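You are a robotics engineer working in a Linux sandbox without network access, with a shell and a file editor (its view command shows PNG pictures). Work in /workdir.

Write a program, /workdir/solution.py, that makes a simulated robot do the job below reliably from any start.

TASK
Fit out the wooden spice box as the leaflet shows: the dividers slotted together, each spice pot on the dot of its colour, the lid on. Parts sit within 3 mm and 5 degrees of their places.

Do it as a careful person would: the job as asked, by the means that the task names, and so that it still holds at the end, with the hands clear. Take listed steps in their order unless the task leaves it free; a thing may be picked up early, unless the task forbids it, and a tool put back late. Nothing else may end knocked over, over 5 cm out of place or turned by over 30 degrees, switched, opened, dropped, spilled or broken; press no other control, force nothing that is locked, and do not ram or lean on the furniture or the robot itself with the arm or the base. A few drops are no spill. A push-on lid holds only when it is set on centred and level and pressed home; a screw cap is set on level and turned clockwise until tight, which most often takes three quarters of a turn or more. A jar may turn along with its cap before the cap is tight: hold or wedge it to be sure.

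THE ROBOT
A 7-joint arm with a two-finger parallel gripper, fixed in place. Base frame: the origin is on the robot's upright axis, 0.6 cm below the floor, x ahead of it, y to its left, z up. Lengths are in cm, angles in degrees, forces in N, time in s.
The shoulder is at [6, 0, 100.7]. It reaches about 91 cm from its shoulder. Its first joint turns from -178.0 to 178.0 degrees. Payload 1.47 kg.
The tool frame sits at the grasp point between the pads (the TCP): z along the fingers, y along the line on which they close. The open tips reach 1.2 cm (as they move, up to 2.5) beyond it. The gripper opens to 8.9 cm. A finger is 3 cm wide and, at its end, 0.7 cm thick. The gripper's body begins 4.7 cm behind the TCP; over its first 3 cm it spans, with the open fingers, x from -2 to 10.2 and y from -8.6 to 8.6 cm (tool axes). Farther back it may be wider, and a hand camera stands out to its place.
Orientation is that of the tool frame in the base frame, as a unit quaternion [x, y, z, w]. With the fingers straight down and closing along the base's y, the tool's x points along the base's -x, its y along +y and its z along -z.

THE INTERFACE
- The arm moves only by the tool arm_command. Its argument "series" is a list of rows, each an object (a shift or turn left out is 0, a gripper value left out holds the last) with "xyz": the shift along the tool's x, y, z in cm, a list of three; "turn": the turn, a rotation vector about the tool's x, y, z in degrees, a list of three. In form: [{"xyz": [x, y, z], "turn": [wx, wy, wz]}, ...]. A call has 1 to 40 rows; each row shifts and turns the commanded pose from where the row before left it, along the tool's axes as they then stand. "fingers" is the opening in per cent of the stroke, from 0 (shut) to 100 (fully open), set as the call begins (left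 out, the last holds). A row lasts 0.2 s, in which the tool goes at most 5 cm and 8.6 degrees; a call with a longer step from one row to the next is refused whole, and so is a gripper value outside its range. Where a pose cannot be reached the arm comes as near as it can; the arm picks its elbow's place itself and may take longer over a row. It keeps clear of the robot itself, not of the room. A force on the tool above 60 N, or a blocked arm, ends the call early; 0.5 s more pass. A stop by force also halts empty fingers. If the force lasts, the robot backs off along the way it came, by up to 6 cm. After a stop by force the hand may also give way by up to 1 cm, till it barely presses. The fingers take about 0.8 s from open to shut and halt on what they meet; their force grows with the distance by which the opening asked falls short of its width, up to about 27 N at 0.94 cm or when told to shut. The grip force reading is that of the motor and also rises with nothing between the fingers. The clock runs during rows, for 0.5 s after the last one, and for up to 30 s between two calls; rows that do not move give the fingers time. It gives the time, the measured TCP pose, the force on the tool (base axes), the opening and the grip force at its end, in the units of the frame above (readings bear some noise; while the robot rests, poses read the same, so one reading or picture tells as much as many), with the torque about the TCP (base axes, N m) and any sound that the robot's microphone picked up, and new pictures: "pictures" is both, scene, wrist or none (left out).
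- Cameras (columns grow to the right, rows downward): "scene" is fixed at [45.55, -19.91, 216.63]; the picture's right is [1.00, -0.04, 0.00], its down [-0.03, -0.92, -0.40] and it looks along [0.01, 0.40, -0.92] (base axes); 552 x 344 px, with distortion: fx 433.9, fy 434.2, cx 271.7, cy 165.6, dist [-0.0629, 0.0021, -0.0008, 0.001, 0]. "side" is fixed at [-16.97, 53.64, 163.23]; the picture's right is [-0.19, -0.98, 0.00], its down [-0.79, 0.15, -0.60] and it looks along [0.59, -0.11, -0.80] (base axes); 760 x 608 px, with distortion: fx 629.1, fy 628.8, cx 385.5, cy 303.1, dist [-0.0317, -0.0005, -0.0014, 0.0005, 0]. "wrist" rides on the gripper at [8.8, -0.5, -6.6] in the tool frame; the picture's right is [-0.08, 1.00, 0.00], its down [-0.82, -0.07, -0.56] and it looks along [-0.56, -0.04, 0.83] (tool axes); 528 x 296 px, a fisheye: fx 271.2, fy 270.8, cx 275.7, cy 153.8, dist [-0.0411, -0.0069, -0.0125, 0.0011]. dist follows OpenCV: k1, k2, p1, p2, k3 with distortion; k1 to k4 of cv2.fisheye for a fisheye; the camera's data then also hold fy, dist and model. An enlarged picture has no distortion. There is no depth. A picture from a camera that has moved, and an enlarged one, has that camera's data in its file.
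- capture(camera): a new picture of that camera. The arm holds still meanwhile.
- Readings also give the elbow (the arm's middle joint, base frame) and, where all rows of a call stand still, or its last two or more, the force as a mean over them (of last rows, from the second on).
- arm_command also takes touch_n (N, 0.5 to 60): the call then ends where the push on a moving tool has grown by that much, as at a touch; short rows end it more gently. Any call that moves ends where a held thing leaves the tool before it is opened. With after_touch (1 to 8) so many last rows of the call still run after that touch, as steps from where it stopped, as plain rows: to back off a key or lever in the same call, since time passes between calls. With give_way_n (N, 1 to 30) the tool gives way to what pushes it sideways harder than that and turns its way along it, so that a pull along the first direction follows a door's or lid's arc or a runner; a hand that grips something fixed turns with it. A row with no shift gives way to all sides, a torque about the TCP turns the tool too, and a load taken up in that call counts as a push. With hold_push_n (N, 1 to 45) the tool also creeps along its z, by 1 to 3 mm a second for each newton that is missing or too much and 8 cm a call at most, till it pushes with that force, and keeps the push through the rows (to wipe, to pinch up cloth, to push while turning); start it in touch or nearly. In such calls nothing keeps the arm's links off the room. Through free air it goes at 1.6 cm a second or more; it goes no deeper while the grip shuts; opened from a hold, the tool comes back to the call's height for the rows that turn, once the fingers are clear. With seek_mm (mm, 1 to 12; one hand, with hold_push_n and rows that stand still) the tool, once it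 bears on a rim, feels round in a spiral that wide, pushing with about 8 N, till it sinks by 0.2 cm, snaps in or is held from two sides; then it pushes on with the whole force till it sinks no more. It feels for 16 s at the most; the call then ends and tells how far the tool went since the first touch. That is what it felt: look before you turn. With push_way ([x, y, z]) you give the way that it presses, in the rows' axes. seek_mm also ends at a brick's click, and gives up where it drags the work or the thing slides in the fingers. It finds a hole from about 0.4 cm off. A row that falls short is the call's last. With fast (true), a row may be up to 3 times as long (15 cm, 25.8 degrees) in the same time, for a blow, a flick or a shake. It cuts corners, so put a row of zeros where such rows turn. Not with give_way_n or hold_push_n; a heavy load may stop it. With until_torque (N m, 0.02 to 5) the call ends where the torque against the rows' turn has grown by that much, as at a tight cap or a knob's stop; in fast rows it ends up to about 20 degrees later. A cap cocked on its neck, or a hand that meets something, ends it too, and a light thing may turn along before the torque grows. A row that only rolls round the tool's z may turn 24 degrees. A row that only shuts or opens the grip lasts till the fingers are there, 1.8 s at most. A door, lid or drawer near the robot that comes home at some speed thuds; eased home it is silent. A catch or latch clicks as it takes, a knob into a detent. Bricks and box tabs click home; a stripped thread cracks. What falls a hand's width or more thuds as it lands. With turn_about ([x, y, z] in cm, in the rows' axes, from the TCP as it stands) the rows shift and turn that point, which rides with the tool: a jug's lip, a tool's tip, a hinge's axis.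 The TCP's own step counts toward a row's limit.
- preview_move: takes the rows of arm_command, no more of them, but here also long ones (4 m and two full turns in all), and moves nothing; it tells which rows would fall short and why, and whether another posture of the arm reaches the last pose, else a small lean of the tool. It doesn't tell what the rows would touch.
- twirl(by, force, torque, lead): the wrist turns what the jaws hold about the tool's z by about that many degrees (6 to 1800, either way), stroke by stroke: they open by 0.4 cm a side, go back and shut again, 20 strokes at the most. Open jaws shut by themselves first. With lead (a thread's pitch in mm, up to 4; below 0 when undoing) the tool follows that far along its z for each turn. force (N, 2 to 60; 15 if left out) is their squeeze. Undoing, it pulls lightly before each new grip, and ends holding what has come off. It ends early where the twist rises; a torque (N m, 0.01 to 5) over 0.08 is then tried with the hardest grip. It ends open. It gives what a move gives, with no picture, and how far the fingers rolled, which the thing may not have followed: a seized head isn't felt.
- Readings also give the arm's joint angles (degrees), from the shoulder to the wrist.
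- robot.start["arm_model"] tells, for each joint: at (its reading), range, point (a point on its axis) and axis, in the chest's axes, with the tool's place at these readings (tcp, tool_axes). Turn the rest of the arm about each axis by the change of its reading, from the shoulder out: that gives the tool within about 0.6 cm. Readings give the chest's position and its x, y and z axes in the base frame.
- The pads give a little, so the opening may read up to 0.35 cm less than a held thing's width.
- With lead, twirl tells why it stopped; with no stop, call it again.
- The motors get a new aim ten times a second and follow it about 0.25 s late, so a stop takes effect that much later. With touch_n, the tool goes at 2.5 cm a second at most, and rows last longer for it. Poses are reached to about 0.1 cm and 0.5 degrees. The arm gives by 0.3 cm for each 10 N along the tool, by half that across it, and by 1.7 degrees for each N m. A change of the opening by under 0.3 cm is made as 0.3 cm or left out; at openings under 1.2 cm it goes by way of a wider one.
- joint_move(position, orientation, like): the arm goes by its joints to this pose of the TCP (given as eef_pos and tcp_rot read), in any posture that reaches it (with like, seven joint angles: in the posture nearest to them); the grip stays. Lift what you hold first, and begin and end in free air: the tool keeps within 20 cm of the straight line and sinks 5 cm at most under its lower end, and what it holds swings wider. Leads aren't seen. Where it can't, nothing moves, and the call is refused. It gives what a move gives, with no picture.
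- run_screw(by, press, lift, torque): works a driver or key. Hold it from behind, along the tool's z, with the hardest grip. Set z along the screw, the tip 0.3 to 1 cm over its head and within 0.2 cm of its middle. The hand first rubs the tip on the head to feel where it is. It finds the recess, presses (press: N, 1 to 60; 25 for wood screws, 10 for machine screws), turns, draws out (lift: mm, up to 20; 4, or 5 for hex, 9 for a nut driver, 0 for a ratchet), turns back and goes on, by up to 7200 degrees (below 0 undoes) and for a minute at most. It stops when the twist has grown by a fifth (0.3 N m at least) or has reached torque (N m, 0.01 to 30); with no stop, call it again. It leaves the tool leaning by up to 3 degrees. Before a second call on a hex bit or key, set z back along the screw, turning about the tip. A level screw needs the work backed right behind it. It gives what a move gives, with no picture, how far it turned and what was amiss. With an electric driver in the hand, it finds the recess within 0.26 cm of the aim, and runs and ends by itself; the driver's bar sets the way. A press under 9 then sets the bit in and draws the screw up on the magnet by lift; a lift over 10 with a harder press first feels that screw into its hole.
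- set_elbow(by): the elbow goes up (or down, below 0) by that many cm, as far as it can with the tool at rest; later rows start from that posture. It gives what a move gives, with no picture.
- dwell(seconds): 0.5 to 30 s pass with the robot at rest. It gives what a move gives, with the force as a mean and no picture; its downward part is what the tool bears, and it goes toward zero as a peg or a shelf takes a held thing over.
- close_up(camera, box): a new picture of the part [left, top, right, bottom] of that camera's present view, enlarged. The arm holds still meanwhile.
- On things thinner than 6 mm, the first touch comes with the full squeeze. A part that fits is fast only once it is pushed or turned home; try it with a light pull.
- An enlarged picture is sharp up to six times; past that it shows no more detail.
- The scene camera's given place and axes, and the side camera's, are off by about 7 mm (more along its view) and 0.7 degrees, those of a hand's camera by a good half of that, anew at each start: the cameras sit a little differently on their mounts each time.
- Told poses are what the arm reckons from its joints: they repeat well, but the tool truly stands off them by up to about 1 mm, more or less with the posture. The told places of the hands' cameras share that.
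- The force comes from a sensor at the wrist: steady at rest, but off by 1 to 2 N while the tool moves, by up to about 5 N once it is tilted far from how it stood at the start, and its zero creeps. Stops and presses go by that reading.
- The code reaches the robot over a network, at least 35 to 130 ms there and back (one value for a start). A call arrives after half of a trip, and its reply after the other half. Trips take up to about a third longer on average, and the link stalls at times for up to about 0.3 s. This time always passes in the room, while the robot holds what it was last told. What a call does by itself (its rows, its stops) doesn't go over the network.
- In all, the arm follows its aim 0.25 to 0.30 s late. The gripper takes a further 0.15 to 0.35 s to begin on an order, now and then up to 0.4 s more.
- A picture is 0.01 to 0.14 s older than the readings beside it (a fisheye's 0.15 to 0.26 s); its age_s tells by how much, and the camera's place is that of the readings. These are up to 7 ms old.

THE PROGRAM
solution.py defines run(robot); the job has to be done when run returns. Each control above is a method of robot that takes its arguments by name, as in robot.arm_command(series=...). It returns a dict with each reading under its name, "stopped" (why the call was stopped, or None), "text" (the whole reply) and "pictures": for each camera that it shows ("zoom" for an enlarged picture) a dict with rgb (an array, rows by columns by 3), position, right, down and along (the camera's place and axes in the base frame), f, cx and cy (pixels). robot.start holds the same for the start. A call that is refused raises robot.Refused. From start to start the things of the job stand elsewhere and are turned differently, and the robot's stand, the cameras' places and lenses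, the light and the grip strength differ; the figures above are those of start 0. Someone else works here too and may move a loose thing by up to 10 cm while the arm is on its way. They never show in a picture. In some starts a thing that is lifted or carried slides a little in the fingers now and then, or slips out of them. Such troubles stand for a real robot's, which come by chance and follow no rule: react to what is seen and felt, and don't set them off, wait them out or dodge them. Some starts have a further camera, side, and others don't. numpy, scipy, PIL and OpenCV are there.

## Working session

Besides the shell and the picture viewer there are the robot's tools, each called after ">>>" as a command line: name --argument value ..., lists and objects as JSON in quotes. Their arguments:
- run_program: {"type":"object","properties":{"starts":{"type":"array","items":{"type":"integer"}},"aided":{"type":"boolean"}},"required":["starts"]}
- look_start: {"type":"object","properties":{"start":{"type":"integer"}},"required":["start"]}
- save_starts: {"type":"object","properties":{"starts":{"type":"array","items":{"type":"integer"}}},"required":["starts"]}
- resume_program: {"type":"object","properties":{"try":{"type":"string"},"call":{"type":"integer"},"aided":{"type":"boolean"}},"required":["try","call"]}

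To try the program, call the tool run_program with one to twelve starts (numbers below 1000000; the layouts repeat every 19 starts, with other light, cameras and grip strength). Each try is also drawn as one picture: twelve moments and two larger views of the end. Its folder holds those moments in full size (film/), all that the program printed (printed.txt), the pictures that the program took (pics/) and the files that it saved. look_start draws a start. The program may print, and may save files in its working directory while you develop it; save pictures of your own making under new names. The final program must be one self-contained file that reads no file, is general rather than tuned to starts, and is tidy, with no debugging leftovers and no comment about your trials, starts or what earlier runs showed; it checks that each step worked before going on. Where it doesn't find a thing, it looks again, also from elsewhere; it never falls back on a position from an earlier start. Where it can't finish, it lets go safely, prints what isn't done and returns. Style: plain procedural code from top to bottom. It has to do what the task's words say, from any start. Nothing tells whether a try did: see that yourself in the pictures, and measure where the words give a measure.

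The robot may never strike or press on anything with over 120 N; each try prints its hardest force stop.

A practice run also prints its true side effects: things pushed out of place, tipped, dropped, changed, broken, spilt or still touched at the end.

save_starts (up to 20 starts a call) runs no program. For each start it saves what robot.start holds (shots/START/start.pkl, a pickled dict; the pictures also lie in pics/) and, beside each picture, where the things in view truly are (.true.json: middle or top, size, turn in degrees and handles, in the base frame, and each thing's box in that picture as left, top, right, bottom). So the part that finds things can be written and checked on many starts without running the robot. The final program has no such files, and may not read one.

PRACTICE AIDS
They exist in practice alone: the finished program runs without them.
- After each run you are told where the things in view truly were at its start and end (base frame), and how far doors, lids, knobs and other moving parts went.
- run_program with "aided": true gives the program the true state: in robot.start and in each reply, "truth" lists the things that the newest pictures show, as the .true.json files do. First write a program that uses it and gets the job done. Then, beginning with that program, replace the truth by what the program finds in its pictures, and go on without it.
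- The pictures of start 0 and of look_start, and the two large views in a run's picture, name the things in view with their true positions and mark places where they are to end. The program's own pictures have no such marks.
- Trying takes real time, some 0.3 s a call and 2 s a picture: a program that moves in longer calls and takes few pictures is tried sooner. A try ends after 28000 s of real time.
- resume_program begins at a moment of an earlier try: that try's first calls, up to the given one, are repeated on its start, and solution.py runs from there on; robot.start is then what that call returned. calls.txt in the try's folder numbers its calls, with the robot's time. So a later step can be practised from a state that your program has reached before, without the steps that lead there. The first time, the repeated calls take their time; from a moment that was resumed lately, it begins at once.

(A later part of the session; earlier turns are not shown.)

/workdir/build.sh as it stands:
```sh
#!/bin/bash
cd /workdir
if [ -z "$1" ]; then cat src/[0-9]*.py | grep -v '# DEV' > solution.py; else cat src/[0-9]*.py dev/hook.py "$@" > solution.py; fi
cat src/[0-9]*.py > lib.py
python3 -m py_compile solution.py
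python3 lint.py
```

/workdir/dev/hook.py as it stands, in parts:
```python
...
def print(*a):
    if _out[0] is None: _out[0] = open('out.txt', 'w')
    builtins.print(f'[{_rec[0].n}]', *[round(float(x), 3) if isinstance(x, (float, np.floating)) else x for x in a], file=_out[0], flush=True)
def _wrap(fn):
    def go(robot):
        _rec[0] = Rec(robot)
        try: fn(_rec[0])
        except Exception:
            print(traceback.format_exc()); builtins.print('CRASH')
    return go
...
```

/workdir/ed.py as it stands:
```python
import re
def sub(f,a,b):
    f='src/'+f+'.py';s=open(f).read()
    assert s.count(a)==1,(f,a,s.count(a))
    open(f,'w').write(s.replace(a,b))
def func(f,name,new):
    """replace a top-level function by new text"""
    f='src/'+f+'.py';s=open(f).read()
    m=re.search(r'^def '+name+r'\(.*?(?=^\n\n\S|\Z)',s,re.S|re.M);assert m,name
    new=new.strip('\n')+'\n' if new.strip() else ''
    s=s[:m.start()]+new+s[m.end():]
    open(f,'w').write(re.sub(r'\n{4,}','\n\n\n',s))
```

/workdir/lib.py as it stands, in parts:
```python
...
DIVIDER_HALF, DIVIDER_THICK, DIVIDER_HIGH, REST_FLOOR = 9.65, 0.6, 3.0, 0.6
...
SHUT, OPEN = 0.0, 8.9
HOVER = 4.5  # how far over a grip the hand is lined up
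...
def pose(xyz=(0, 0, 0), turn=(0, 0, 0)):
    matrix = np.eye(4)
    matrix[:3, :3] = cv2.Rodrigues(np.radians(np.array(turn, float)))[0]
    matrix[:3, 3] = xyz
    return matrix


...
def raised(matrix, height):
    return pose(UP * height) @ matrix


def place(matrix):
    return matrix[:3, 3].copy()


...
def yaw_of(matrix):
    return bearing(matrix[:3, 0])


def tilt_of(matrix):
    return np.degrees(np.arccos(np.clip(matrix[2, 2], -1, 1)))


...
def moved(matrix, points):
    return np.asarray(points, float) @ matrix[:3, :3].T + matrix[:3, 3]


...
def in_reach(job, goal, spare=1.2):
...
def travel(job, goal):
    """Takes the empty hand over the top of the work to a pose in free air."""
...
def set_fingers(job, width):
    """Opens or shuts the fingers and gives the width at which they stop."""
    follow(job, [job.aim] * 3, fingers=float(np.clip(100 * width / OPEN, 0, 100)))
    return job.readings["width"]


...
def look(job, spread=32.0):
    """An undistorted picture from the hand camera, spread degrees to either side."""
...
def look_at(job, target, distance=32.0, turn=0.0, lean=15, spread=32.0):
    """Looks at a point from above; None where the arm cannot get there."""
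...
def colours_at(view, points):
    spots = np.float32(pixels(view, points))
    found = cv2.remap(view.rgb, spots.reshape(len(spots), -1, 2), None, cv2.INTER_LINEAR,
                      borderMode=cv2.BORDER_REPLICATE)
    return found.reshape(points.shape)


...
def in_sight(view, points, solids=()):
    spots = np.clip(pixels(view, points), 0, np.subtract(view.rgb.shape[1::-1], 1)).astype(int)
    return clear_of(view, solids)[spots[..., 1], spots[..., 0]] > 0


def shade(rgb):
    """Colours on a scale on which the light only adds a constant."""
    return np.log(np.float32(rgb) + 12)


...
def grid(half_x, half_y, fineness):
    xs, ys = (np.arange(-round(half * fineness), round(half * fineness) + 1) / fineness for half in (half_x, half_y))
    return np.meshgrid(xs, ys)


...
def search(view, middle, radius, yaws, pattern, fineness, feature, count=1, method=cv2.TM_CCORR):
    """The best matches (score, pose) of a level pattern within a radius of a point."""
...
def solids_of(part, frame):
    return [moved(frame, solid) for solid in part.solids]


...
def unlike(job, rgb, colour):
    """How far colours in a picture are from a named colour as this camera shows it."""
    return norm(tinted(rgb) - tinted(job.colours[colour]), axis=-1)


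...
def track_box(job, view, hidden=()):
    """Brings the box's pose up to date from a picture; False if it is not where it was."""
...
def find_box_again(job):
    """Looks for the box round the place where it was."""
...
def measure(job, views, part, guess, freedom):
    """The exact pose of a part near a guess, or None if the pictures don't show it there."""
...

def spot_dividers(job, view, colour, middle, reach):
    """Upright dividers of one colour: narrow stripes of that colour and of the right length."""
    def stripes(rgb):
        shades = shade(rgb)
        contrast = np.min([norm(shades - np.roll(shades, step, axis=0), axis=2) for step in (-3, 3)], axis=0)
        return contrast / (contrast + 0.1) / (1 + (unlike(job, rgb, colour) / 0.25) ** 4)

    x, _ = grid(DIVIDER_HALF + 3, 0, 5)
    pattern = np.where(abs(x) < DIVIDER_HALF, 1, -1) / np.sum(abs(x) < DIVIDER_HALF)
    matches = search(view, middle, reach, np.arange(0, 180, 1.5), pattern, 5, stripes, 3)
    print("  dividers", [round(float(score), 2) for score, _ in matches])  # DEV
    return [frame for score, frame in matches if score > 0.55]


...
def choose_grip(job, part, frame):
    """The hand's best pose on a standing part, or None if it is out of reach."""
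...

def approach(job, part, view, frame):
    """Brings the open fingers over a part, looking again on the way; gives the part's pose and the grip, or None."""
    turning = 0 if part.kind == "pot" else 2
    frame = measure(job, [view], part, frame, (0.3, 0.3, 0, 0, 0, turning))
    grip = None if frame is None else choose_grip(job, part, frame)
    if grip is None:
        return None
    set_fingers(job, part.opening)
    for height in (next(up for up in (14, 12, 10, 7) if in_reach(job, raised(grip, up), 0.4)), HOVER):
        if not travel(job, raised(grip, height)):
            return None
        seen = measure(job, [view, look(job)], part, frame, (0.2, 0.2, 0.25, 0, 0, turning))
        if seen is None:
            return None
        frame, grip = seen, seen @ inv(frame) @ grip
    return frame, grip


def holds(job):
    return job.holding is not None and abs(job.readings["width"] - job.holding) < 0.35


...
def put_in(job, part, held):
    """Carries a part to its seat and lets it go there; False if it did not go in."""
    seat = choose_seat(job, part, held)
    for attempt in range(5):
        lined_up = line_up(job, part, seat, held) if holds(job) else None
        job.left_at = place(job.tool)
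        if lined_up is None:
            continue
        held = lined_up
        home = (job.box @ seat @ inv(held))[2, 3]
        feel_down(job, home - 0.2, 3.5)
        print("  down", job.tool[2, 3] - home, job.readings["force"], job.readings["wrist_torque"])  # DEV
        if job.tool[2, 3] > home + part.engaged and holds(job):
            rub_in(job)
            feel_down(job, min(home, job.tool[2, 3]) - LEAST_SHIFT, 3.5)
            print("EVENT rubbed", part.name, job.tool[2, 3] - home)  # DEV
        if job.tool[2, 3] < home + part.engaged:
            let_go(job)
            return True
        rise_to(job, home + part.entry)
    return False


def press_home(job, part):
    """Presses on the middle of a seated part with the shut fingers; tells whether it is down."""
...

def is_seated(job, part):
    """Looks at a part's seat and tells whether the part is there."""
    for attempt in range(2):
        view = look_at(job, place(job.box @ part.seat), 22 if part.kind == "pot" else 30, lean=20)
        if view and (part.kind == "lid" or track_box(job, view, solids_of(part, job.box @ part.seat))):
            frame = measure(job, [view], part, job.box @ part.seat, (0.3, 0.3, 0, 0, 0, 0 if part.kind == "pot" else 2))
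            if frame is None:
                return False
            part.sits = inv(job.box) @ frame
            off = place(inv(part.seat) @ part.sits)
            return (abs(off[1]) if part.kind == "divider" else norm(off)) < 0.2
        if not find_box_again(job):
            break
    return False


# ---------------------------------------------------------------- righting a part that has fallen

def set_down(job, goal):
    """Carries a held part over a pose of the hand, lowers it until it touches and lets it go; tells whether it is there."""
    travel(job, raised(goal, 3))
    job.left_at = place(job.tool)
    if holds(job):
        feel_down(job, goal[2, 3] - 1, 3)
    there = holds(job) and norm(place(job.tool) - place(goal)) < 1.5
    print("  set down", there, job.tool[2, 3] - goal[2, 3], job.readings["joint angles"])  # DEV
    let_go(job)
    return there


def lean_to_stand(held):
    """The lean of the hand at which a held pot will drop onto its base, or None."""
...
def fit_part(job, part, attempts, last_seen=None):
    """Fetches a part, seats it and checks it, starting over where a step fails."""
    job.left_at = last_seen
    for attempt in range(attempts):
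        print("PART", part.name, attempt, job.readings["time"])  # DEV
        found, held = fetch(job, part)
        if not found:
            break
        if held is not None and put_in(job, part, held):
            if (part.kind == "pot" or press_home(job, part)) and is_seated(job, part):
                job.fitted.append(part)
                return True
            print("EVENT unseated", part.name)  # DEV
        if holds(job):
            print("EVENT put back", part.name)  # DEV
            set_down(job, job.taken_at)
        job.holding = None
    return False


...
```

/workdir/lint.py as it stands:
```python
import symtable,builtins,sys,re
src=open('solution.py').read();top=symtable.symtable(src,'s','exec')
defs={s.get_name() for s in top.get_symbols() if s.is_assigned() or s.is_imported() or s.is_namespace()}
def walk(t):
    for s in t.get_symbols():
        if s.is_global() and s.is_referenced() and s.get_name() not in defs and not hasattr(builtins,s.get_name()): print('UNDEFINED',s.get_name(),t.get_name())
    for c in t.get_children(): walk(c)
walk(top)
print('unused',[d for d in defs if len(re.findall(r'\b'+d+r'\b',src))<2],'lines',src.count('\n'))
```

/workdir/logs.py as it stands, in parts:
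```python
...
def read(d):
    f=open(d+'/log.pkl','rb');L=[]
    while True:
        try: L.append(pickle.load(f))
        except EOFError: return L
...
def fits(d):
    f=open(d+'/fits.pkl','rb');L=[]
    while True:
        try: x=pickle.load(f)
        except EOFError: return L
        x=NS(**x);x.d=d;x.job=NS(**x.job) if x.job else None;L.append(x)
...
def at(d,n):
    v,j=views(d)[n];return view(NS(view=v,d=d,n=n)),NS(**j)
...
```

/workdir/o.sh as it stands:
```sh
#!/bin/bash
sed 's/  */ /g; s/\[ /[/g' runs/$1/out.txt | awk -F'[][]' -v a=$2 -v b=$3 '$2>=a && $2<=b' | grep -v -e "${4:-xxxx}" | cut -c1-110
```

```bash
cd /workdir && cat > /tmp/e.py <<'EOF'
from ed import *
func('40_parts','spot_dividers','''
def stripes(job, rgb, colour):
    """How well the spots of a plan, five to the cm, look like the top of a divider that runs along its rows."""
    shades = shade(rgb)
    contrast = np.min([norm(shades - np.roll(shades, step, axis=0), axis=2) for step in (-3, 3)], axis=0)
    return contrast / (contrast + 0.1) / (1 + (unlike(job, rgb, colour) / 0.25) ** 4)


def spot_dividers(job, view, colour, middle, reach):
    """Upright dividers of one colour: narrow stripes of that colour and of the right length."""
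    x, _ = grid(DIVIDER_HALF + 3, 0, 5)
    pattern = np.where(abs(x) < DIVIDER_HALF, 1, -1) / np.sum(abs(x) < DIVIDER_HALF)
    matches = search(view, middle, reach, np.arange(0, 180, 1.5), pattern, 5, lambda rgb: stripes(job, rgb, colour), 3)
    print("  dividers", [round(float(score), 2) for score, _ in matches])  # DEV
    return [frame for score, frame in matches if score > 0.55]


def between_ends(job, views, colour, frame):
    """Shifts a divider's pose along its length to the stretch on which some pictures agree."""
    x, y = grid(24, 0.6, 5)
    points = moved(frame, np.dstack([x, y, 0 * x]))
    votes = sum((stripes(job, colours_at(view, points), colour)[3] - 0.4) * in_sight(view, points[3]) for view in views)
    return frame @ pose((x[3, np.convolve(votes, np.ones(int(10 * DIVIDER_HALF) + 1), "same").argmax()], 0, 0))
''')
func('50_handle','approach','''
def approach(job, part, view, frame):
    """Brings the open fingers over a part, looking again on the way; gives the part's pose and the grip, or None."""
    turning = 0 if part.kind == "pot" else 2
    frame = measure(job, [view], part, frame, (0.3, 0.3, 0, 0, 0, turning))
    grip = None if frame is None else choose_grip(job, part, frame)
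    if grip is None:
        return None
    set_fingers(job, part.opening)
    for height in (next(up for up in (14, 12, 10, 7) if in_reach(job, raised(grip, up), 0.4)), HOVER):
        if not travel(job, raised(grip, height)):
            return None
        views = [view, look(job)]
        seen = between_ends(job, views, part.colour, frame) if part.kind == "divider" and height > HOVER else frame
        print("  ends", place(inv(frame) @ seen)[0])  # DEV
        seen = measure(job, views, part, seen, (0.2, 0.2, 0.25, 0, 0, turning))
        if seen is None:
            return None
        frame, grip = seen, seen @ inv(frame) @ grip
    return frame, grip
''')
sub('50_handle','''    for attempt in range(5):
        lined_up''','''    for attempt in range(3):
        lined_up''')
func('50_handle','is_seated','''
def is_seated(job, part):
    """Looks at the seat of a divider or a pot and tells whether the part is there."""
    for attempt in range(2):
        view = look_at(job, place(job.box @ part.seat), 22 if part.kind == "pot" else 30, lean=20)
        if view and track_box(job, view, solids_of(part, job.box @ part.seat)):
            frame = measure(job, [view], part, job.box @ part.seat, (0.3, 0.3, 0, 0, 0, 0 if part.kind == "pot" else 2))
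            if frame is None:
                return False
            part.sits = inv(job.box) @ frame
            off = place(inv(part.seat) @ part.sits)
            return (abs(off[1]) if part.kind == "divider" else norm(off)) < 0.2
        if not find_box_again(job):
            break
    return False


def is_shut(job, lid):
    """Looks at the lid from two sides and tells whether it is down all round."""
    seat = job.box @ lid.seat
    views = [view for view in (look_at(job, place(seat), 30, turn, 0, 38) for turn in (-70, 70)) if view]
    frame = measure(job, views, lid, seat, (0.3, 0.3, 0.3, 2, 2, 2)) if views else None
    return frame is not None and norm(place(inv(seat) @ frame) / (0.6, 0.6, 0.3)) < 1 and tilt_of(frame) < 1.5


def is_home(job, part):
    """Checks a part that has just been let go in its seat."""
    if part.kind == "lid":
        return is_shut(job, part) or press_home(job, part) and is_shut(job, part)
    return (part.kind == "pot" or press_home(job, part)) and is_seated(job, part)
''')
sub('80_begin','''if (part.kind == "pot" or press_home(job, part)) and is_seated(job, part):''','''if is_home(job, part):''')
EOF
PYTHONPATH=. python3 /tmp/e.py
cat > dev/drop.py <<'EOF'
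P_DROP=dict(divider=.5,pot=.5,lid=.8)
_arm={'n':None,'done':set()};_rng=[None]
_pick=pick_up
def pick_up(job,part,*a):
    if _rng[0] is None: _rng[0]=np.random.default_rng(int(abs(job.robot.start['pictures']['wrist']['f'])*1000))
    _arm['n']=None
    if part.name not in _arm['done']:
        _arm['done'].add(part.name)
        if _rng[0].random()<P_DROP[part.kind]: _arm['n']=int(_rng[0].integers(2,24));_arm['part']=part
    return _pick(job,part,*a)
_follow=follow
def follow(job,path,**o):
    if _arm['n'] is None or o or not holds(job): return _follow(job,path,**o)
    k=_arm['n']
    if k>=len(path): _arm['n']-=len(path);return _follow(job,path)
    _arm['n']=None
    if k: _follow(job,path[:k])
    _follow(job,path[k:k+3],fingers=100*(job.holding+.45)/OPEN)
    _follow(job,[job.aim]*5)
    _follow(job,[job.aim]*5,fingers=0)
    p=_arm['part'];T=[t for t in job.readings.get('truth',[]) if p.kind in t['name'] and (p.colour in t['name'] or p.kind=='lid')]
    print('EVENT INJ',p.name.split()[-2:][0],*[f"{np.round(moved(inv(job.box),t['centre']),1).tolist()}t{t['tilt']}".replace(' ','') for t in sorted(T,key=lambda t:norm(t['centre']-place(job.tool))-t['tilt'])[:1]])
    return False
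run=_wrap(run)
EOF
./build.sh dev/drop.py; python3 - <<'EOF'
import logs,glob,numpy as np
from lib import *
for d in sorted(glob.glob('runs/016*')):
    L=logs.read(d);out=[];seen=set()
    for x in logs.fits(d):
        if x.by=='approach' and x.part.kind=='divider' and len(x.ns)==2 and x.ns[0] not in seen:
            seen.add(x.ns[0]);vs=[logs.at(d,n)[0] for n in x.ns];job=logs.at(d,x.ns[1])[1]
            f=between_ends(job,vs,x.part.colour,x.guess)
            c=min([moved(inv(x.guess),t['centre']) for t in L[x.ns[1]][2]['truth'] if x.part.colour+' div' in t['name']],key=lambda c:abs(c[1]))
            out.append((round(float(-c[0]),2),round(float(place(inv(x.guess)@f)[0]-c[0]),2)))
    print(d,out)
EOF
```

```text
unused ['_views'] lines 1525
runs/016_start1 [(0.09, -0.11), (0.17, -0.03), (-0.67, -0.07), (0.18, 0.38)]
runs/016_start10 [(0.07, -0.13), (0.04, -0.16), (0.09, 0.09), (-0.02, -0.02)]
runs/016_start11 [(0.12, -0.28), (0.02, 0.02), (0.06, 0.06), (-0.0, -0.0)]
runs/016_start12 [(-0.02, -0.02), (-0.61, -0.01), (0.06, 0.06), (-0.04, -0.04)]
runs/016_start2 [(0.05, -0.15), (0.04, -0.16), (0.04, -0.16), (0.45, 0.45), (0.57, 0.77), (1.05, 1.45), (-0.44, -0.04)]
runs/016_start3 [(0.04, -0.16), (0.02, -0.18), (0.05, 0.05), (-0.0, -0.0)]
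runs/016_start4 [(-0.04, -0.04), (-0.04, -0.04), (-0.06, -0.06), (-0.08, -0.08)]
runs/016_start5 [(-0.03, -0.03), (-4.75, -0.55), (0.1, 0.1), (0.03, 0.03)]
runs/016_start7 [(-0.06, -0.26), (-0.03, -0.03), (-0.01, -0.01), (-0.04, -0.04)]
runs/016_start9 [(-0.06, -0.06), (-0.16, -0.16), (-0.05, -0.05), (-0.13, -0.13)]
```

```bash
cd /workdir && ./o.sh 016_start2 112 146; python3 logs.py 016_start2 $(./o.sh 016_start2 114 146 | grep ' see ' | head -8 | sed 's/\[\([0-9]*\)\].*/\1/')
```

```text
[113] box 0.966 [0.04 0.05 0. ] -0.037
[113] see left dark divider 0.909 [0.26 -0.03 0. ] [0. 0. -0.06]
[113] PART right dark divider 0 201.6
[115] dividers [0.75, 0.51, 0.51]
[115] see right dark divider 0.93 [0.01 -0.17 0. ] [0. 0. -0.73]
[118] see right dark divider 0.43
[119] !! ['out of reach, approached as far as the arm can: row 3 (row 3: the arm is stretched; short by 0.8 cm
[121] dividers [0.74, 0.74, 0.49]
[121] see right dark divider 0.914 [0.01 0.06 0. ] [0. 0. -0.82]
[124] see right dark divider 0.43
[124] see right dark divider 0.954 [0.01 -0.13 0. ] [0. 0. 1.01]
[127] see right dark divider 0.43
[130] dividers [0.69, 0.66, 0.64]
[130] see right dark divider 0.859 [-0.09 0.07 0. ] [0. 0. -1.18]
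[133] see right dark divider 0.43
[136] dividers [0.74, 0.55, 0.54]
[136] see right dark divider 0.916 [0.27 0.07 0. ] [0. 0. -1.23]
[139] see right dark divider 0.706 [-0.23 0.02 -0.04] [0. 0. -0.01]
[142] see right dark divider 0.686 [-0.34 -0.02 0.04] [0. 0. 0.05]
[144] reach 0.119
[145] grip 0.59 [-0.93 -0. 0.61] 0.0 [-0.1, 0.0, 0.0]
```

View /workdir/pics/m.png

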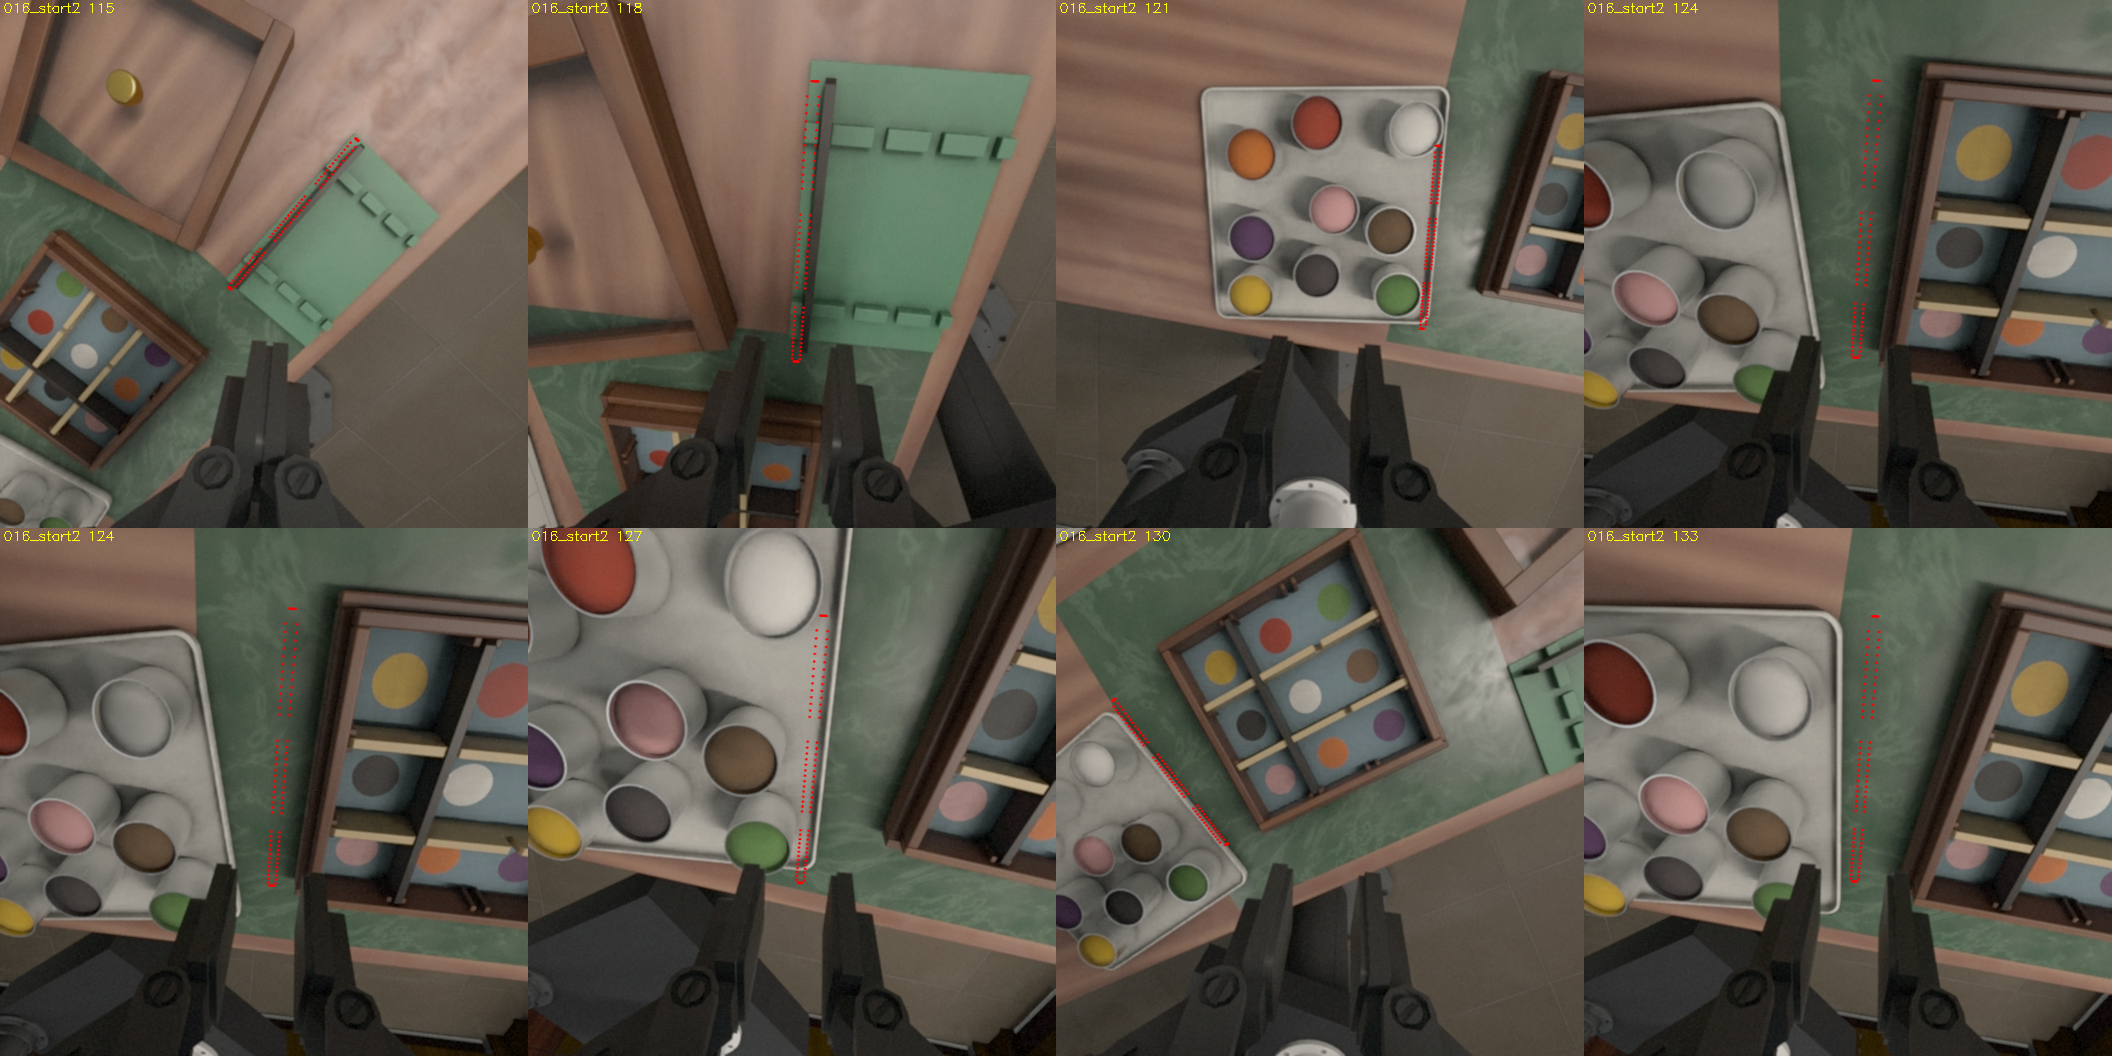

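```bash
cd /workdir && cat > /tmp/e.py <<'EOF'
from ed import *
func('40_parts','between_ends','''
def refine_divider(job, views, colour, frame):
    """Takes a divider's line from the last of some pictures, which is from straight above, and its ends from all."""
    (_, frame), = search(views[-1], place(frame), 1.4, yaw_of(frame) + np.arange(-6, 6.1, 0.5), np.ones((1, 75)), 5,
                         lambda rgb: stripes(job, rgb, colour))
    x, y = grid(24, 0.6, 5)
    points = moved(frame, np.dstack([x, y, 0 * x]))
    votes = sum((stripes(job, colours_at(view, points), colour)[3] - 0.4) * in_sight(view, points[3]) for view in views)
    return frame @ pose((x[3, np.convolve(votes, np.ones(int(10 * DIVIDER_HALF) + 1), "same").argmax()], 0, 0))
''')
sub('50_handle','between_ends','refine_divider')
EOF
PYTHONPATH=. python3 /tmp/e.py; ./build.sh dev/drop.py; cat > t10.py <<'EOF'
import logs,glob,sys,numpy as np,lib
from lib import *
lib.print=lambda *a:None
for d in sorted(sum([glob.glob(f'runs/{a}*') for a in sys.argv[1:]],[])):
    L=logs.read(d);out=[];seen=set()
    for x in logs.fits(d):
        if x.by=='approach' and x.part.kind=='divider' and len(x.ns)==2 and x.ns[0] not in seen:
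            seen.add(x.ns[0]);vs=[logs.at(d,n)[0] for n in x.ns];job=logs.at(d,x.ns[1])[1]
            f=refine_divider(job,vs,x.part.colour,x.guess)
            g=measure(job,vs,x.part,f,(.3,.2,.25,0,0,2))
            c=lambda f:min([moved(inv(f),t['centre']) for t in L[x.ns[1]][2]['truth'] if x.part.colour+' div' in t['name']],key=lambda c:abs(c[1]))+(0,0,1.5)
            out.append('%s %.2f,%.2f>%s'%(x.part.colour[0],*c(f)[:2],'none' if g is None else '%.2f,%.2f,%.2f'%tuple(c(g))))
    print(d[5:],' | '.join(out))
EOF
python3 t10.py 016
```

```text
unused ['_views'] lines 1527
016_start1 p 0.12,-0.13>-0.04,-0.11,-0.13 | p 0.03,-0.17>-0.12,-0.17,-0.06 | d 0.08,-0.18>-0.05,-0.17,-0.13 | d 0.02,-0.19>-0.07,-0.17,-0.21
016_start10 p 0.13,-0.09>-0.05,-0.08,-0.14 | p 0.16,-0.10>-0.00,-0.08,-0.18 | d -0.10,0.04>-0.05,-0.01,-0.16 | d 0.02,-0.10>-0.06,-0.08,-0.17
016_start11 p 0.28,0.13>-0.20,0.11,0.07 | p -0.02,0.13>-0.04,0.10,0.07 | d -0.06,0.10>-0.04,0.06,0.07 | d 0.00,0.10>0.01,0.10,-0.17
016_start12 p 0.02,0.09>0.01,0.03,0.11 | p 0.01,0.13>0.04,0.05,0.04 | d -0.06,0.10>0.01,0.06,-0.05 | d 0.05,0.08>0.07,0.05,-0.11
016_start2 p 0.15,0.07>0.05,0.01,0.27 | p 0.16,-0.01>0.03,-0.01,0.01 | d -0.04,-0.22>0.00,-0.04,0.05 | d -0.04,0.10>0.02,-0.02,0.04 | d -25.01,-9.59>none | d -1.08,-14.46>-1.15,-14.38,0.67 | d 0.04,0.05>-0.01,0.04,0.08
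016_start3 p 0.17,-0.09>0.02,-0.06,-0.33 | p 0.18,-0.07>0.04,-0.04,-0.26 | d -0.05,-0.00>-0.07,-0.00,-0.07 | d 0.00,-0.07>0.00,-0.06,-0.09
016_start4 p 0.04,-0.03>0.06,-0.04,-0.40 | p 0.04,-0.01>0.09,-0.03,-0.04 | d 0.06,-0.05>0.04,-0.05,-0.12 | d 0.08,0.01>0.10,-0.01,-0.11
016_start5 p 0.03,0.09>0.06,0.07,-0.02 | p 0.55,0.06>0.45,0.05,-0.03 | d -0.10,0.06>-0.06,0.04,-0.03 | d -0.03,0.03>0.02,0.03,-0.10
016_start7 p 0.26,0.04>0.10,0.01,0.01 | p 0.03,-0.01>0.02,-0.04,0.02 | d 0.01,0.01>-0.04,-0.02,0.08 | d 0.04,-0.03>0.03,-0.03,-0.13
016_start9 p 0.06,-0.04>0.04,-0.03,-0.26 | p 0.16,-0.02>0.10,-0.05,0.06 | d 0.05,-0.01>0.05,-0.01,-0.03 | d 0.13,-0.08>0.10,-0.08,-0.04
```

>>> run_program --starts '[13,14,15,16,17,18]' --aided true

```text
start 13: the program ran to its end; ended at 1007 s after 362 calls; force stops 0; side effects: none; picture: runs/018_start13/film.png
truly, at the start (base frame, cm): wooden spice box middle [55.0, 33.2, 76.9], turned -40.0 degrees; pale divider middle [63.8, 3.4, 77.0], turned 132.0 degrees; dark divider middle [66.4, 5.7, 77.0], turned 132.0 degrees; pale divider middle [68.9, 7.9, 77.0], turned 132.0 degrees; dark divider middle [71.4, 10.2, 77.0], turned 132.0 degrees; yellow spice pot middle [22.1, 47.4, 77.5], turned -8.0 degrees; red spice pot middle [31.6, 48.2, 77.5], turned -165.0 degrees; green spice pot middle [35.9, 56.9, 77.5], turned -108.0 degrees; black spice pot middle [33.0, 37.2, 77.5], turned -71.0 degrees; white spice pot middle [40.3, 50.2, 77.5], turned 133.0 degrees; brown spice pot middle [36.4, 43.8, 77.5], turned -53.0 degrees; pink spice pot middle [27.9, 59.4, 77.5], turned 150.0 degrees; orange spice pot middle [25.9, 53.4, 77.5], turned -38.0 degrees; purple spice pot middle [26.2, 40.1, 77.5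], turned -142.0 degrees; spice box lid middle [85.1, 22.1, 78.2], turned -43.0 degrees; white parts tray middle [31.0, 49.0, 75.6], turned -37.0 degrees
truly, at the end (base frame, cm): wooden spice box middle [48.1, 27.6, 76.9], turned -39.0 degrees; pale divider middle [63.1, 3.9, 77.0], turned 133.0 degrees; dark divider middle [65.6, 6.2, 77.0], turned 133.0 degrees; pale divider middle [54.1, 45.1, 76.0], turned -9.0 degrees; dark divider middle [70.7, 10.9, 77.0], turned 133.0 degrees; yellow spice pot middle [22.0, 47.4, 77.5], turned -8.0 degrees; red spice pot middle [31.6, 48.2, 77.5], turned -165.0 degrees; green spice pot middle [35.9, 56.9, 77.5], turned -108.0 degrees; black spice pot middle [33.0, 37.2, 77.5], turned -71.0 degrees; white spice pot middle [40.3, 50.3, 77.5], turned 133.0 degrees; brown spice pot middle [36.4, 43.8, 77.5], turned -53.0 degrees; pink spice pot middle [27.8, 59.4, 77.5], turned 150.0 degrees; orange spice pot middle [25.9, 53.4, 77.5], turned -38.0 degrees; purple spice pot middle [26.2, 40.1, 77.5], turned -142.0 degrees; spice box lid middle [85.1, 22.1, 78.2], turned -43.0 degrees; leaflet middle [69.3, 66.4, 88.2], turned -48.0 degrees

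start 14: the program ran to its end; ended at 1011 s after 551 calls; force stops 0; side effects: none; picture: runs/018_start14/film.png
truly, at the start (base frame, cm): wooden spice box middle [47.1, -20.8, 76.0], turned -86.0 degrees; pale divider middle [30.2, -49.0, 76.1], turned 101.0 degrees; dark divider middle [36.9, -47.7, 76.1], turned -79.0 degrees; pale divider middle [33.6, -48.4, 76.1], turned -79.0 degrees; dark divider middle [40.2, -47.0, 76.1], turned 101.0 degrees; yellow spice pot middle [46.6, 19.5, 76.6], turned 18.0 degrees; red spice pot middle [52.6, 4.4, 76.6], turned 61.0 degrees; green spice pot middle [44.1, 10.4, 76.6], turned -132.0 degrees; black spice pot middle [44.9, 1.6, 76.6], turned 35.0 degrees; white spice pot middle [52.1, 12.9, 76.6], turned -171.0 degrees; brown spice pot middle [52.8, 21.5, 76.6], turned -136.0 degrees; pink spice pot middle [35.4, 11.9, 76.6], turned -31.0 degrees; orange spice pot middle [35.5, 1.0, 76.6], turned -85.0 degrees; purple spice pot middle [36.0, 18.8, 76.6], turned -20.0 degrees; spice box lid middle [56.9, -47.9, 77.2], turned -88.0 degrees; divider rest middle [35.2, -48.0, 74.8], turned -79.0 degrees
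truly, at the end (base frame, cm): wooden spice box middle [47.3, -20.8, 76.0], turned -86.0 degrees; pale divider middle [43.9, -21.1, 76.3], turned 94.0 degrees; dark divider middle [47.0, -17.5, 76.3], turned 4.0 degrees; pale divider middle [50.6, -20.6, 76.3], turned -86.0 degrees; dark divider middle [47.6, -24.2, 76.3], turned -176.0 degrees; yellow spice pot middle [53.4, -13.6, 77.0], turned -38.0 degrees; red spice pot middle [53.9, -20.3, 77.0], turned 121.0 degrees; green spice pot middle [54.5, -27.1, 77.0], turned -15.0 degrees; black spice pot middle [46.8, -14.1, 77.0], turned 77.0 degrees; white spice pot middle [47.3, -20.8, 77.0], turned -117.0 degrees; brown spice pot middle [47.7, -27.4, 77.0], turned -82.0 degrees; pink spice pot middle [40.1, -14.7, 77.0], turned -15.0 degrees; orange spice pot middle [40.6, -21.3, 77.0], turned -73.0 degrees; purple spice pot middle [41.0, -28.0, 77.0], turned 7.0 degrees; spice box lid middle [47.4, -20.9, 79.4], turned -86.0 degrees; leaflet middle [84.1, -9.2, 87.2], turned -86.0 degrees

start 15: the program ran to its end; ended at 1972 s after 904 calls; force stops 0; side effects: none; picture: runs/018_start15/film.png
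truly, at the start (base frame, cm): wooden spice box middle [52.2, 21.7, 77.0], turned -41.0 degrees; pale divider middle [66.3, -3.1, 77.1], turned 130.0 degrees; dark divider middle [58.4, -9.6, 77.1], turned -50.0 degrees; pale divider middle [61.1, -7.4, 77.1], turned 130.0 degrees; dark divider middle [63.7, -5.2, 77.1], turned -50.0 degrees; yellow spice pot middle [42.6, 41.7, 77.5], turned 112.0 degrees; red spice pot middle [27.2, 55.8, 77.5], turned 8.0 degrees; green spice pot middle [29.6, 43.4, 77.5], turned -141.0 degrees; black spice pot middle [33.4, 36.8, 77.5], turned -53.0 degrees; white spice pot middle [29.9, 30.5, 77.5], turned -159.0 degrees; brown spice pot middle [36.5, 47.5, 77.5], turned 52.0 degrees; pink spice pot middle [22.1, 46.1, 77.5], turned 21.0 degrees; orange spice pot middle [22.2, 38.3, 77.5], turned 129.0 degrees; purple spice pot middle [15.5, 43.2, 77.5], turned -131.0 degrees; spice box lid middle [78.9, 8.9, 78.2], turned -49.0 degrees; divider rest middle [62.4, -6.3, 75.8], turned -50.0 degrees
truly, at the end (base frame, cm): wooden spice box middle [52.6, 22.2, 77.0], turned -42.0 degrees; pale divider middle [54.7, 24.6, 77.3], turned 138.0 degrees; dark divider middle [55.0, 19.9, 77.3], turned -132.0 degrees; pale divider middle [50.3, 19.7, 77.3], turned 138.0 degrees; dark divider middle [50.0, 24.4, 77.3], turned 48.0 degrees; yellow spice pot middle [51.9, 31.6, 78.0], turned -97.0 degrees; red spice pot middle [57.0, 27.1, 78.0], turned -64.0 degrees; green spice pot middle [62.0, 22.6, 78.0], turned -100.0 degrees; black spice pot middle [47.5, 26.6, 78.0], turned -63.0 degrees; white spice pot middle [52.6, 22.2, 78.0], turned -136.0 degrees; brown spice pot middle [57.5, 17.7, 78.0], turned -31.0 degrees; pink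 spice pot middle [43.0, 21.7, 78.0], turned 33.0 degrees; orange spice pot middle [48.1, 17.1, 78.0], turned 9.0 degrees; purple spice pot middle [53.1, 12.7, 78.0], turned 36.0 degrees; spice box lid middle [52.6, 22.2, 80.4], turned -42.0 degrees; leaflet middle [67.7, 53.0, 88.2], turned -44.0 degrees

start 16: the program ran to its end; ended at 4045 s after 1719 calls; force stops 0; side effects: masala tray hangs over the edge; picture: runs/018_start16/film.png
truly, at the start (base frame, cm): wooden spice box middle [49.8, -8.5, 76.5], turned -84.0 degrees; pale divider middle [46.3, -37.5, 76.6], turned -83.0 degrees; dark divider middle [39.6, -38.3, 76.6], turned 97.0 degrees; pale divider middle [43.0, -37.9, 76.6], turned 97.0 degrees; dark divider middle [36.2, -38.7, 76.6], turned -83.0 degrees; yellow spice pot middle [38.2, 12.0, 77.1], turned 96.0 degrees; red spice pot middle [43.1, 23.8, 77.1], turned 5.0 degrees; green spice pot middle [50.9, 29.1, 77.1], turned 107.0 degrees; black spice pot middle [34.9, 31.1, 77.1], turned 47.0 degrees; white spice pot middle [52.8, 22.0, 77.1], turned 73.0 degrees; brown spice pot middle [35.3, 18.8, 77.1], turned 53.0 degrees; pink spice pot middle [42.5, 30.4, 77.1], turned -62.0 degrees; orange spice pot middle [52.6, 15.1, 77.1], turned 46.0 degrees; purple spice pot middle [46.2, 15.7, 77.1], turned -37.0 degrees; spice box lid middle [65.1, -35.0, 77.8], turned -80.0 degrees; white parts tray middle [44.5, 21.9, 75.2], turned -84.0 degrees
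truly, at the end (base frame, cm): wooden spice box middle [49.8, -8.6, 76.5], turned -83.0 degrees; pale divider middle [53.1, -8.1, 76.8], turned -83.0 degrees; dark divider middle [50.2, -11.9, 76.8], turned -173.0 degrees; pale divider middle [46.5, -8.9, 76.8], turned 97.0 degrees; dark divider middle [49.4, -5.2, 76.8], turned 7.0 degrees; yellow spice pot middle [55.6, -1.1, 77.5], turned 117.0 degrees; red spice pot middle [56.4, -7.7, 77.5], turned 42.0 degrees; green spice pot middle [57.3, -14.4, 77.5], turned 155.0 degrees; black spice pot middle [49.0, -1.9, 77.5], turned 72.0 degrees; white spice pot middle [41.3, -38.2, 77.3], turned 71.0 degrees; brown spice pot middle [50.6, -15.2, 77.5], turned 66.0 degrees; pink spice pot middle [42.3, -2.7, 77.5], turned -10.0 degrees; orange spice pot middle [43.1, -9.3, 77.5], turned 49.0 degrees; purple spice pot middle [44.0, -16.0, 77.5], turned -2.0 degrees; spice box lid middle [65.1, -35.0, 77.8], turned -80.0 degrees; divider rest middle [41.3, -38.1, 75.3], turned -83.0 degrees

start 17: the program ran to its end; ended at 1250 s after 638 calls; force stops 0; side effects: none; picture: runs/018_start17/film.png
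truly, at the start (base frame, cm): wooden spice box middle [44.3, 36.1, 76.4], turned -39.0 degrees; pale divider middle [55.1, 5.2, 76.5], turned 135.0 degrees; dark divider middle [57.5, 7.6, 76.5], turned 135.0 degrees; pale divider middle [59.9, 10.0, 76.5], turned 135.0 degrees; dark divider middle [62.3, 12.4, 76.5], turned 135.0 degrees; yellow spice pot middle [27.5, 48.7, 77.0], turned -179.0 degrees; red spice pot middle [20.6, 64.8, 77.0], turned -28.0 degrees; green spice pot middle [13.4, 59.3, 77.0], turned -19.0 degrees; black spice pot middle [19.9, 40.3, 77.0], turned -127.0 degrees; white spice pot middle [15.3, 47.2, 77.0], turned -171.0 degrees; brown spice pot middle [7.3, 50.3, 77.0], turned -90.0 degrees; pink spice pot middle [19.9, 53.6, 77.0], turned -74.0 degrees; orange spice pot middle [32.1, 55.3, 77.0], turned 173.0 degrees; purple spice pot middle [26.1, 57.5, 77.0], turned -86.0 degrees; spice box lid middle [73.7, 27.9, 77.7], turned -38.0 degrees; white parts tray middle [21.0, 52.6, 75.1], turned -39.0 degrees
truly, at the end (base frame, cm): wooden spice box middle [44.3, 36.1, 76.4], turned -39.0 degrees; pale divider middle [42.2, 33.5, 76.7], turned 141.0 degrees; dark divider middle [41.7, 38.2, 76.7], turned 51.0 degrees; pale divider middle [46.4, 38.7, 76.7], turned 141.0 degrees; dark divider middle [46.9, 34.0, 76.7], turned -129.0 degrees; yellow spice pot middle [43.3, 45.5, 77.4], turned -137.0 degrees; red spice pot middle [48.5, 41.3, 77.4], turned 21.0 degrees; green spice pot middle [53.8, 37.1, 77.4], turned 69.0 degrees; black spice pot middle [39.1, 40.3, 77.4], turned -100.0 degrees; white spice pot middle [44.3, 36.0, 77.4], turned -145.0 degrees; brown spice pot middle [49.4, 31.8, 77.4], turned -67.0 degrees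; pink spice pot middle [34.9, 35.1, 77.4], turned -56.0 degrees; orange spice pot middle [40.0, 30.9, 77.4], turned -126.0 degrees; purple spice pot middle [45.1, 26.6, 77.4], turned -31.0 degrees; spice box lid middle [44.4, 36.2, 79.9], turned -39.0 degrees; white parts tray middle [21.0, 52.6, 75.1], turned -39.0 degrees

start 18: the program ran to its end; ended at 13477 s after 5743 calls; force stops 0; side effects: masala black on the floor; masala purple on the floor; picture: runs/018_start18/film.png
truly, at the start (base frame, cm): wooden spice box middle [55.2, 31.2, 76.1], turned -45.0 degrees; pale divider middle [65.4, 1.7, 76.2], turned -46.0 degrees; dark divider middle [70.3, 6.5, 76.2], turned -46.0 degrees; pale divider middle [67.9, 4.1, 76.2], turned 134.0 degrees; dark divider middle [63.0, -0.6, 76.2], turned 134.0 degrees; yellow spice pot middle [26.0, 44.2, 76.7], turned 139.0 degrees; red spice pot middle [31.5, 49.9, 76.7], turned 160.0 degrees; green spice pot middle [29.3, 56.5, 76.7], turned -122.0 degrees; black spice pot middle [36.3, 55.9, 76.7], turned 92.0 degrees; white spice pot middle [43.2, 50.6, 76.7], turned 8.0 degrees; brown spice pot middle [36.5, 44.9, 76.7], turned 11.0 degrees; pink spice pot middle [34.4, 63.3, 76.7], turned -97.0 degrees; orange spice pot middle [31.9, 40.8, 76.7], turned -171.0 degrees; purple spice pot middle [20.3, 49.7, 76.7], turned 46.0 degrees; spice box lid middle [83.9, 17.0, 77.4], turned -46.0 degrees; white parts tray middle [32.8, 50.5, 74.8], turned -49.0 degrees
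truly, at the end (base frame, cm): wooden spice box middle [53.0, 30.8, 76.1], turned -48.0 degrees; pale divider middle [50.5, 28.5, 76.4], turned -48.0 degrees; dark divider middle [50.7, 33.3, 76.4], turned 42.0 degrees; pale divider middle [55.5, 33.1, 76.4], turned 132.0 degrees; dark divider middle [55.2, 28.3, 76.4], turned -138.0 degrees; yellow spice pot middle [53.4, 40.4, 77.1], turned 161.0 degrees; red spice pot middle [57.8, 35.3, 77.1], turned -166.0 degrees; green spice pot middle [48.3, 36.2, 77.4], turned -48.0 degrees; black spice pot middle [24.1, -18.9, 2.6], turned 77.0 degrees; white spice pot middle [52.9, 30.8, 77.1], turned 70.0 degrees; brown spice pot middle [57.5, 25.9, 77.1], turned -111.0 degrees; pink spice pot middle [43.5, 31.5, 77.1], turned -45.0 degrees; orange spice pot middle [47.9, 26.3, 77.1], turned -155.0 degrees; purple spice pot middle [14.5, -28.7, 2.6], turned 56.0 degrees; spice box lid middle [84.3, 17.4, 77.4], turned -43.0 degrees; divider rest middle [74.5, 1.4, 74.9], turned -39.0 degrees
```

```bash
cd /workdir; python3 score.py 018 | sed "s/', '/; /g" | cut -c1-2200
```

```text
Traceback (most recent call last):
  File "/workdir/score.py", line 16, in <module>
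    if ' down ' in l and float(l.split()[2])>1.3: ev.append(f'block {part}@{n}:{l.split()[2]}')
                         ~~~~~^^^^^^^^^^^^^^
ValueError: could not convert string to float: 'down'
```

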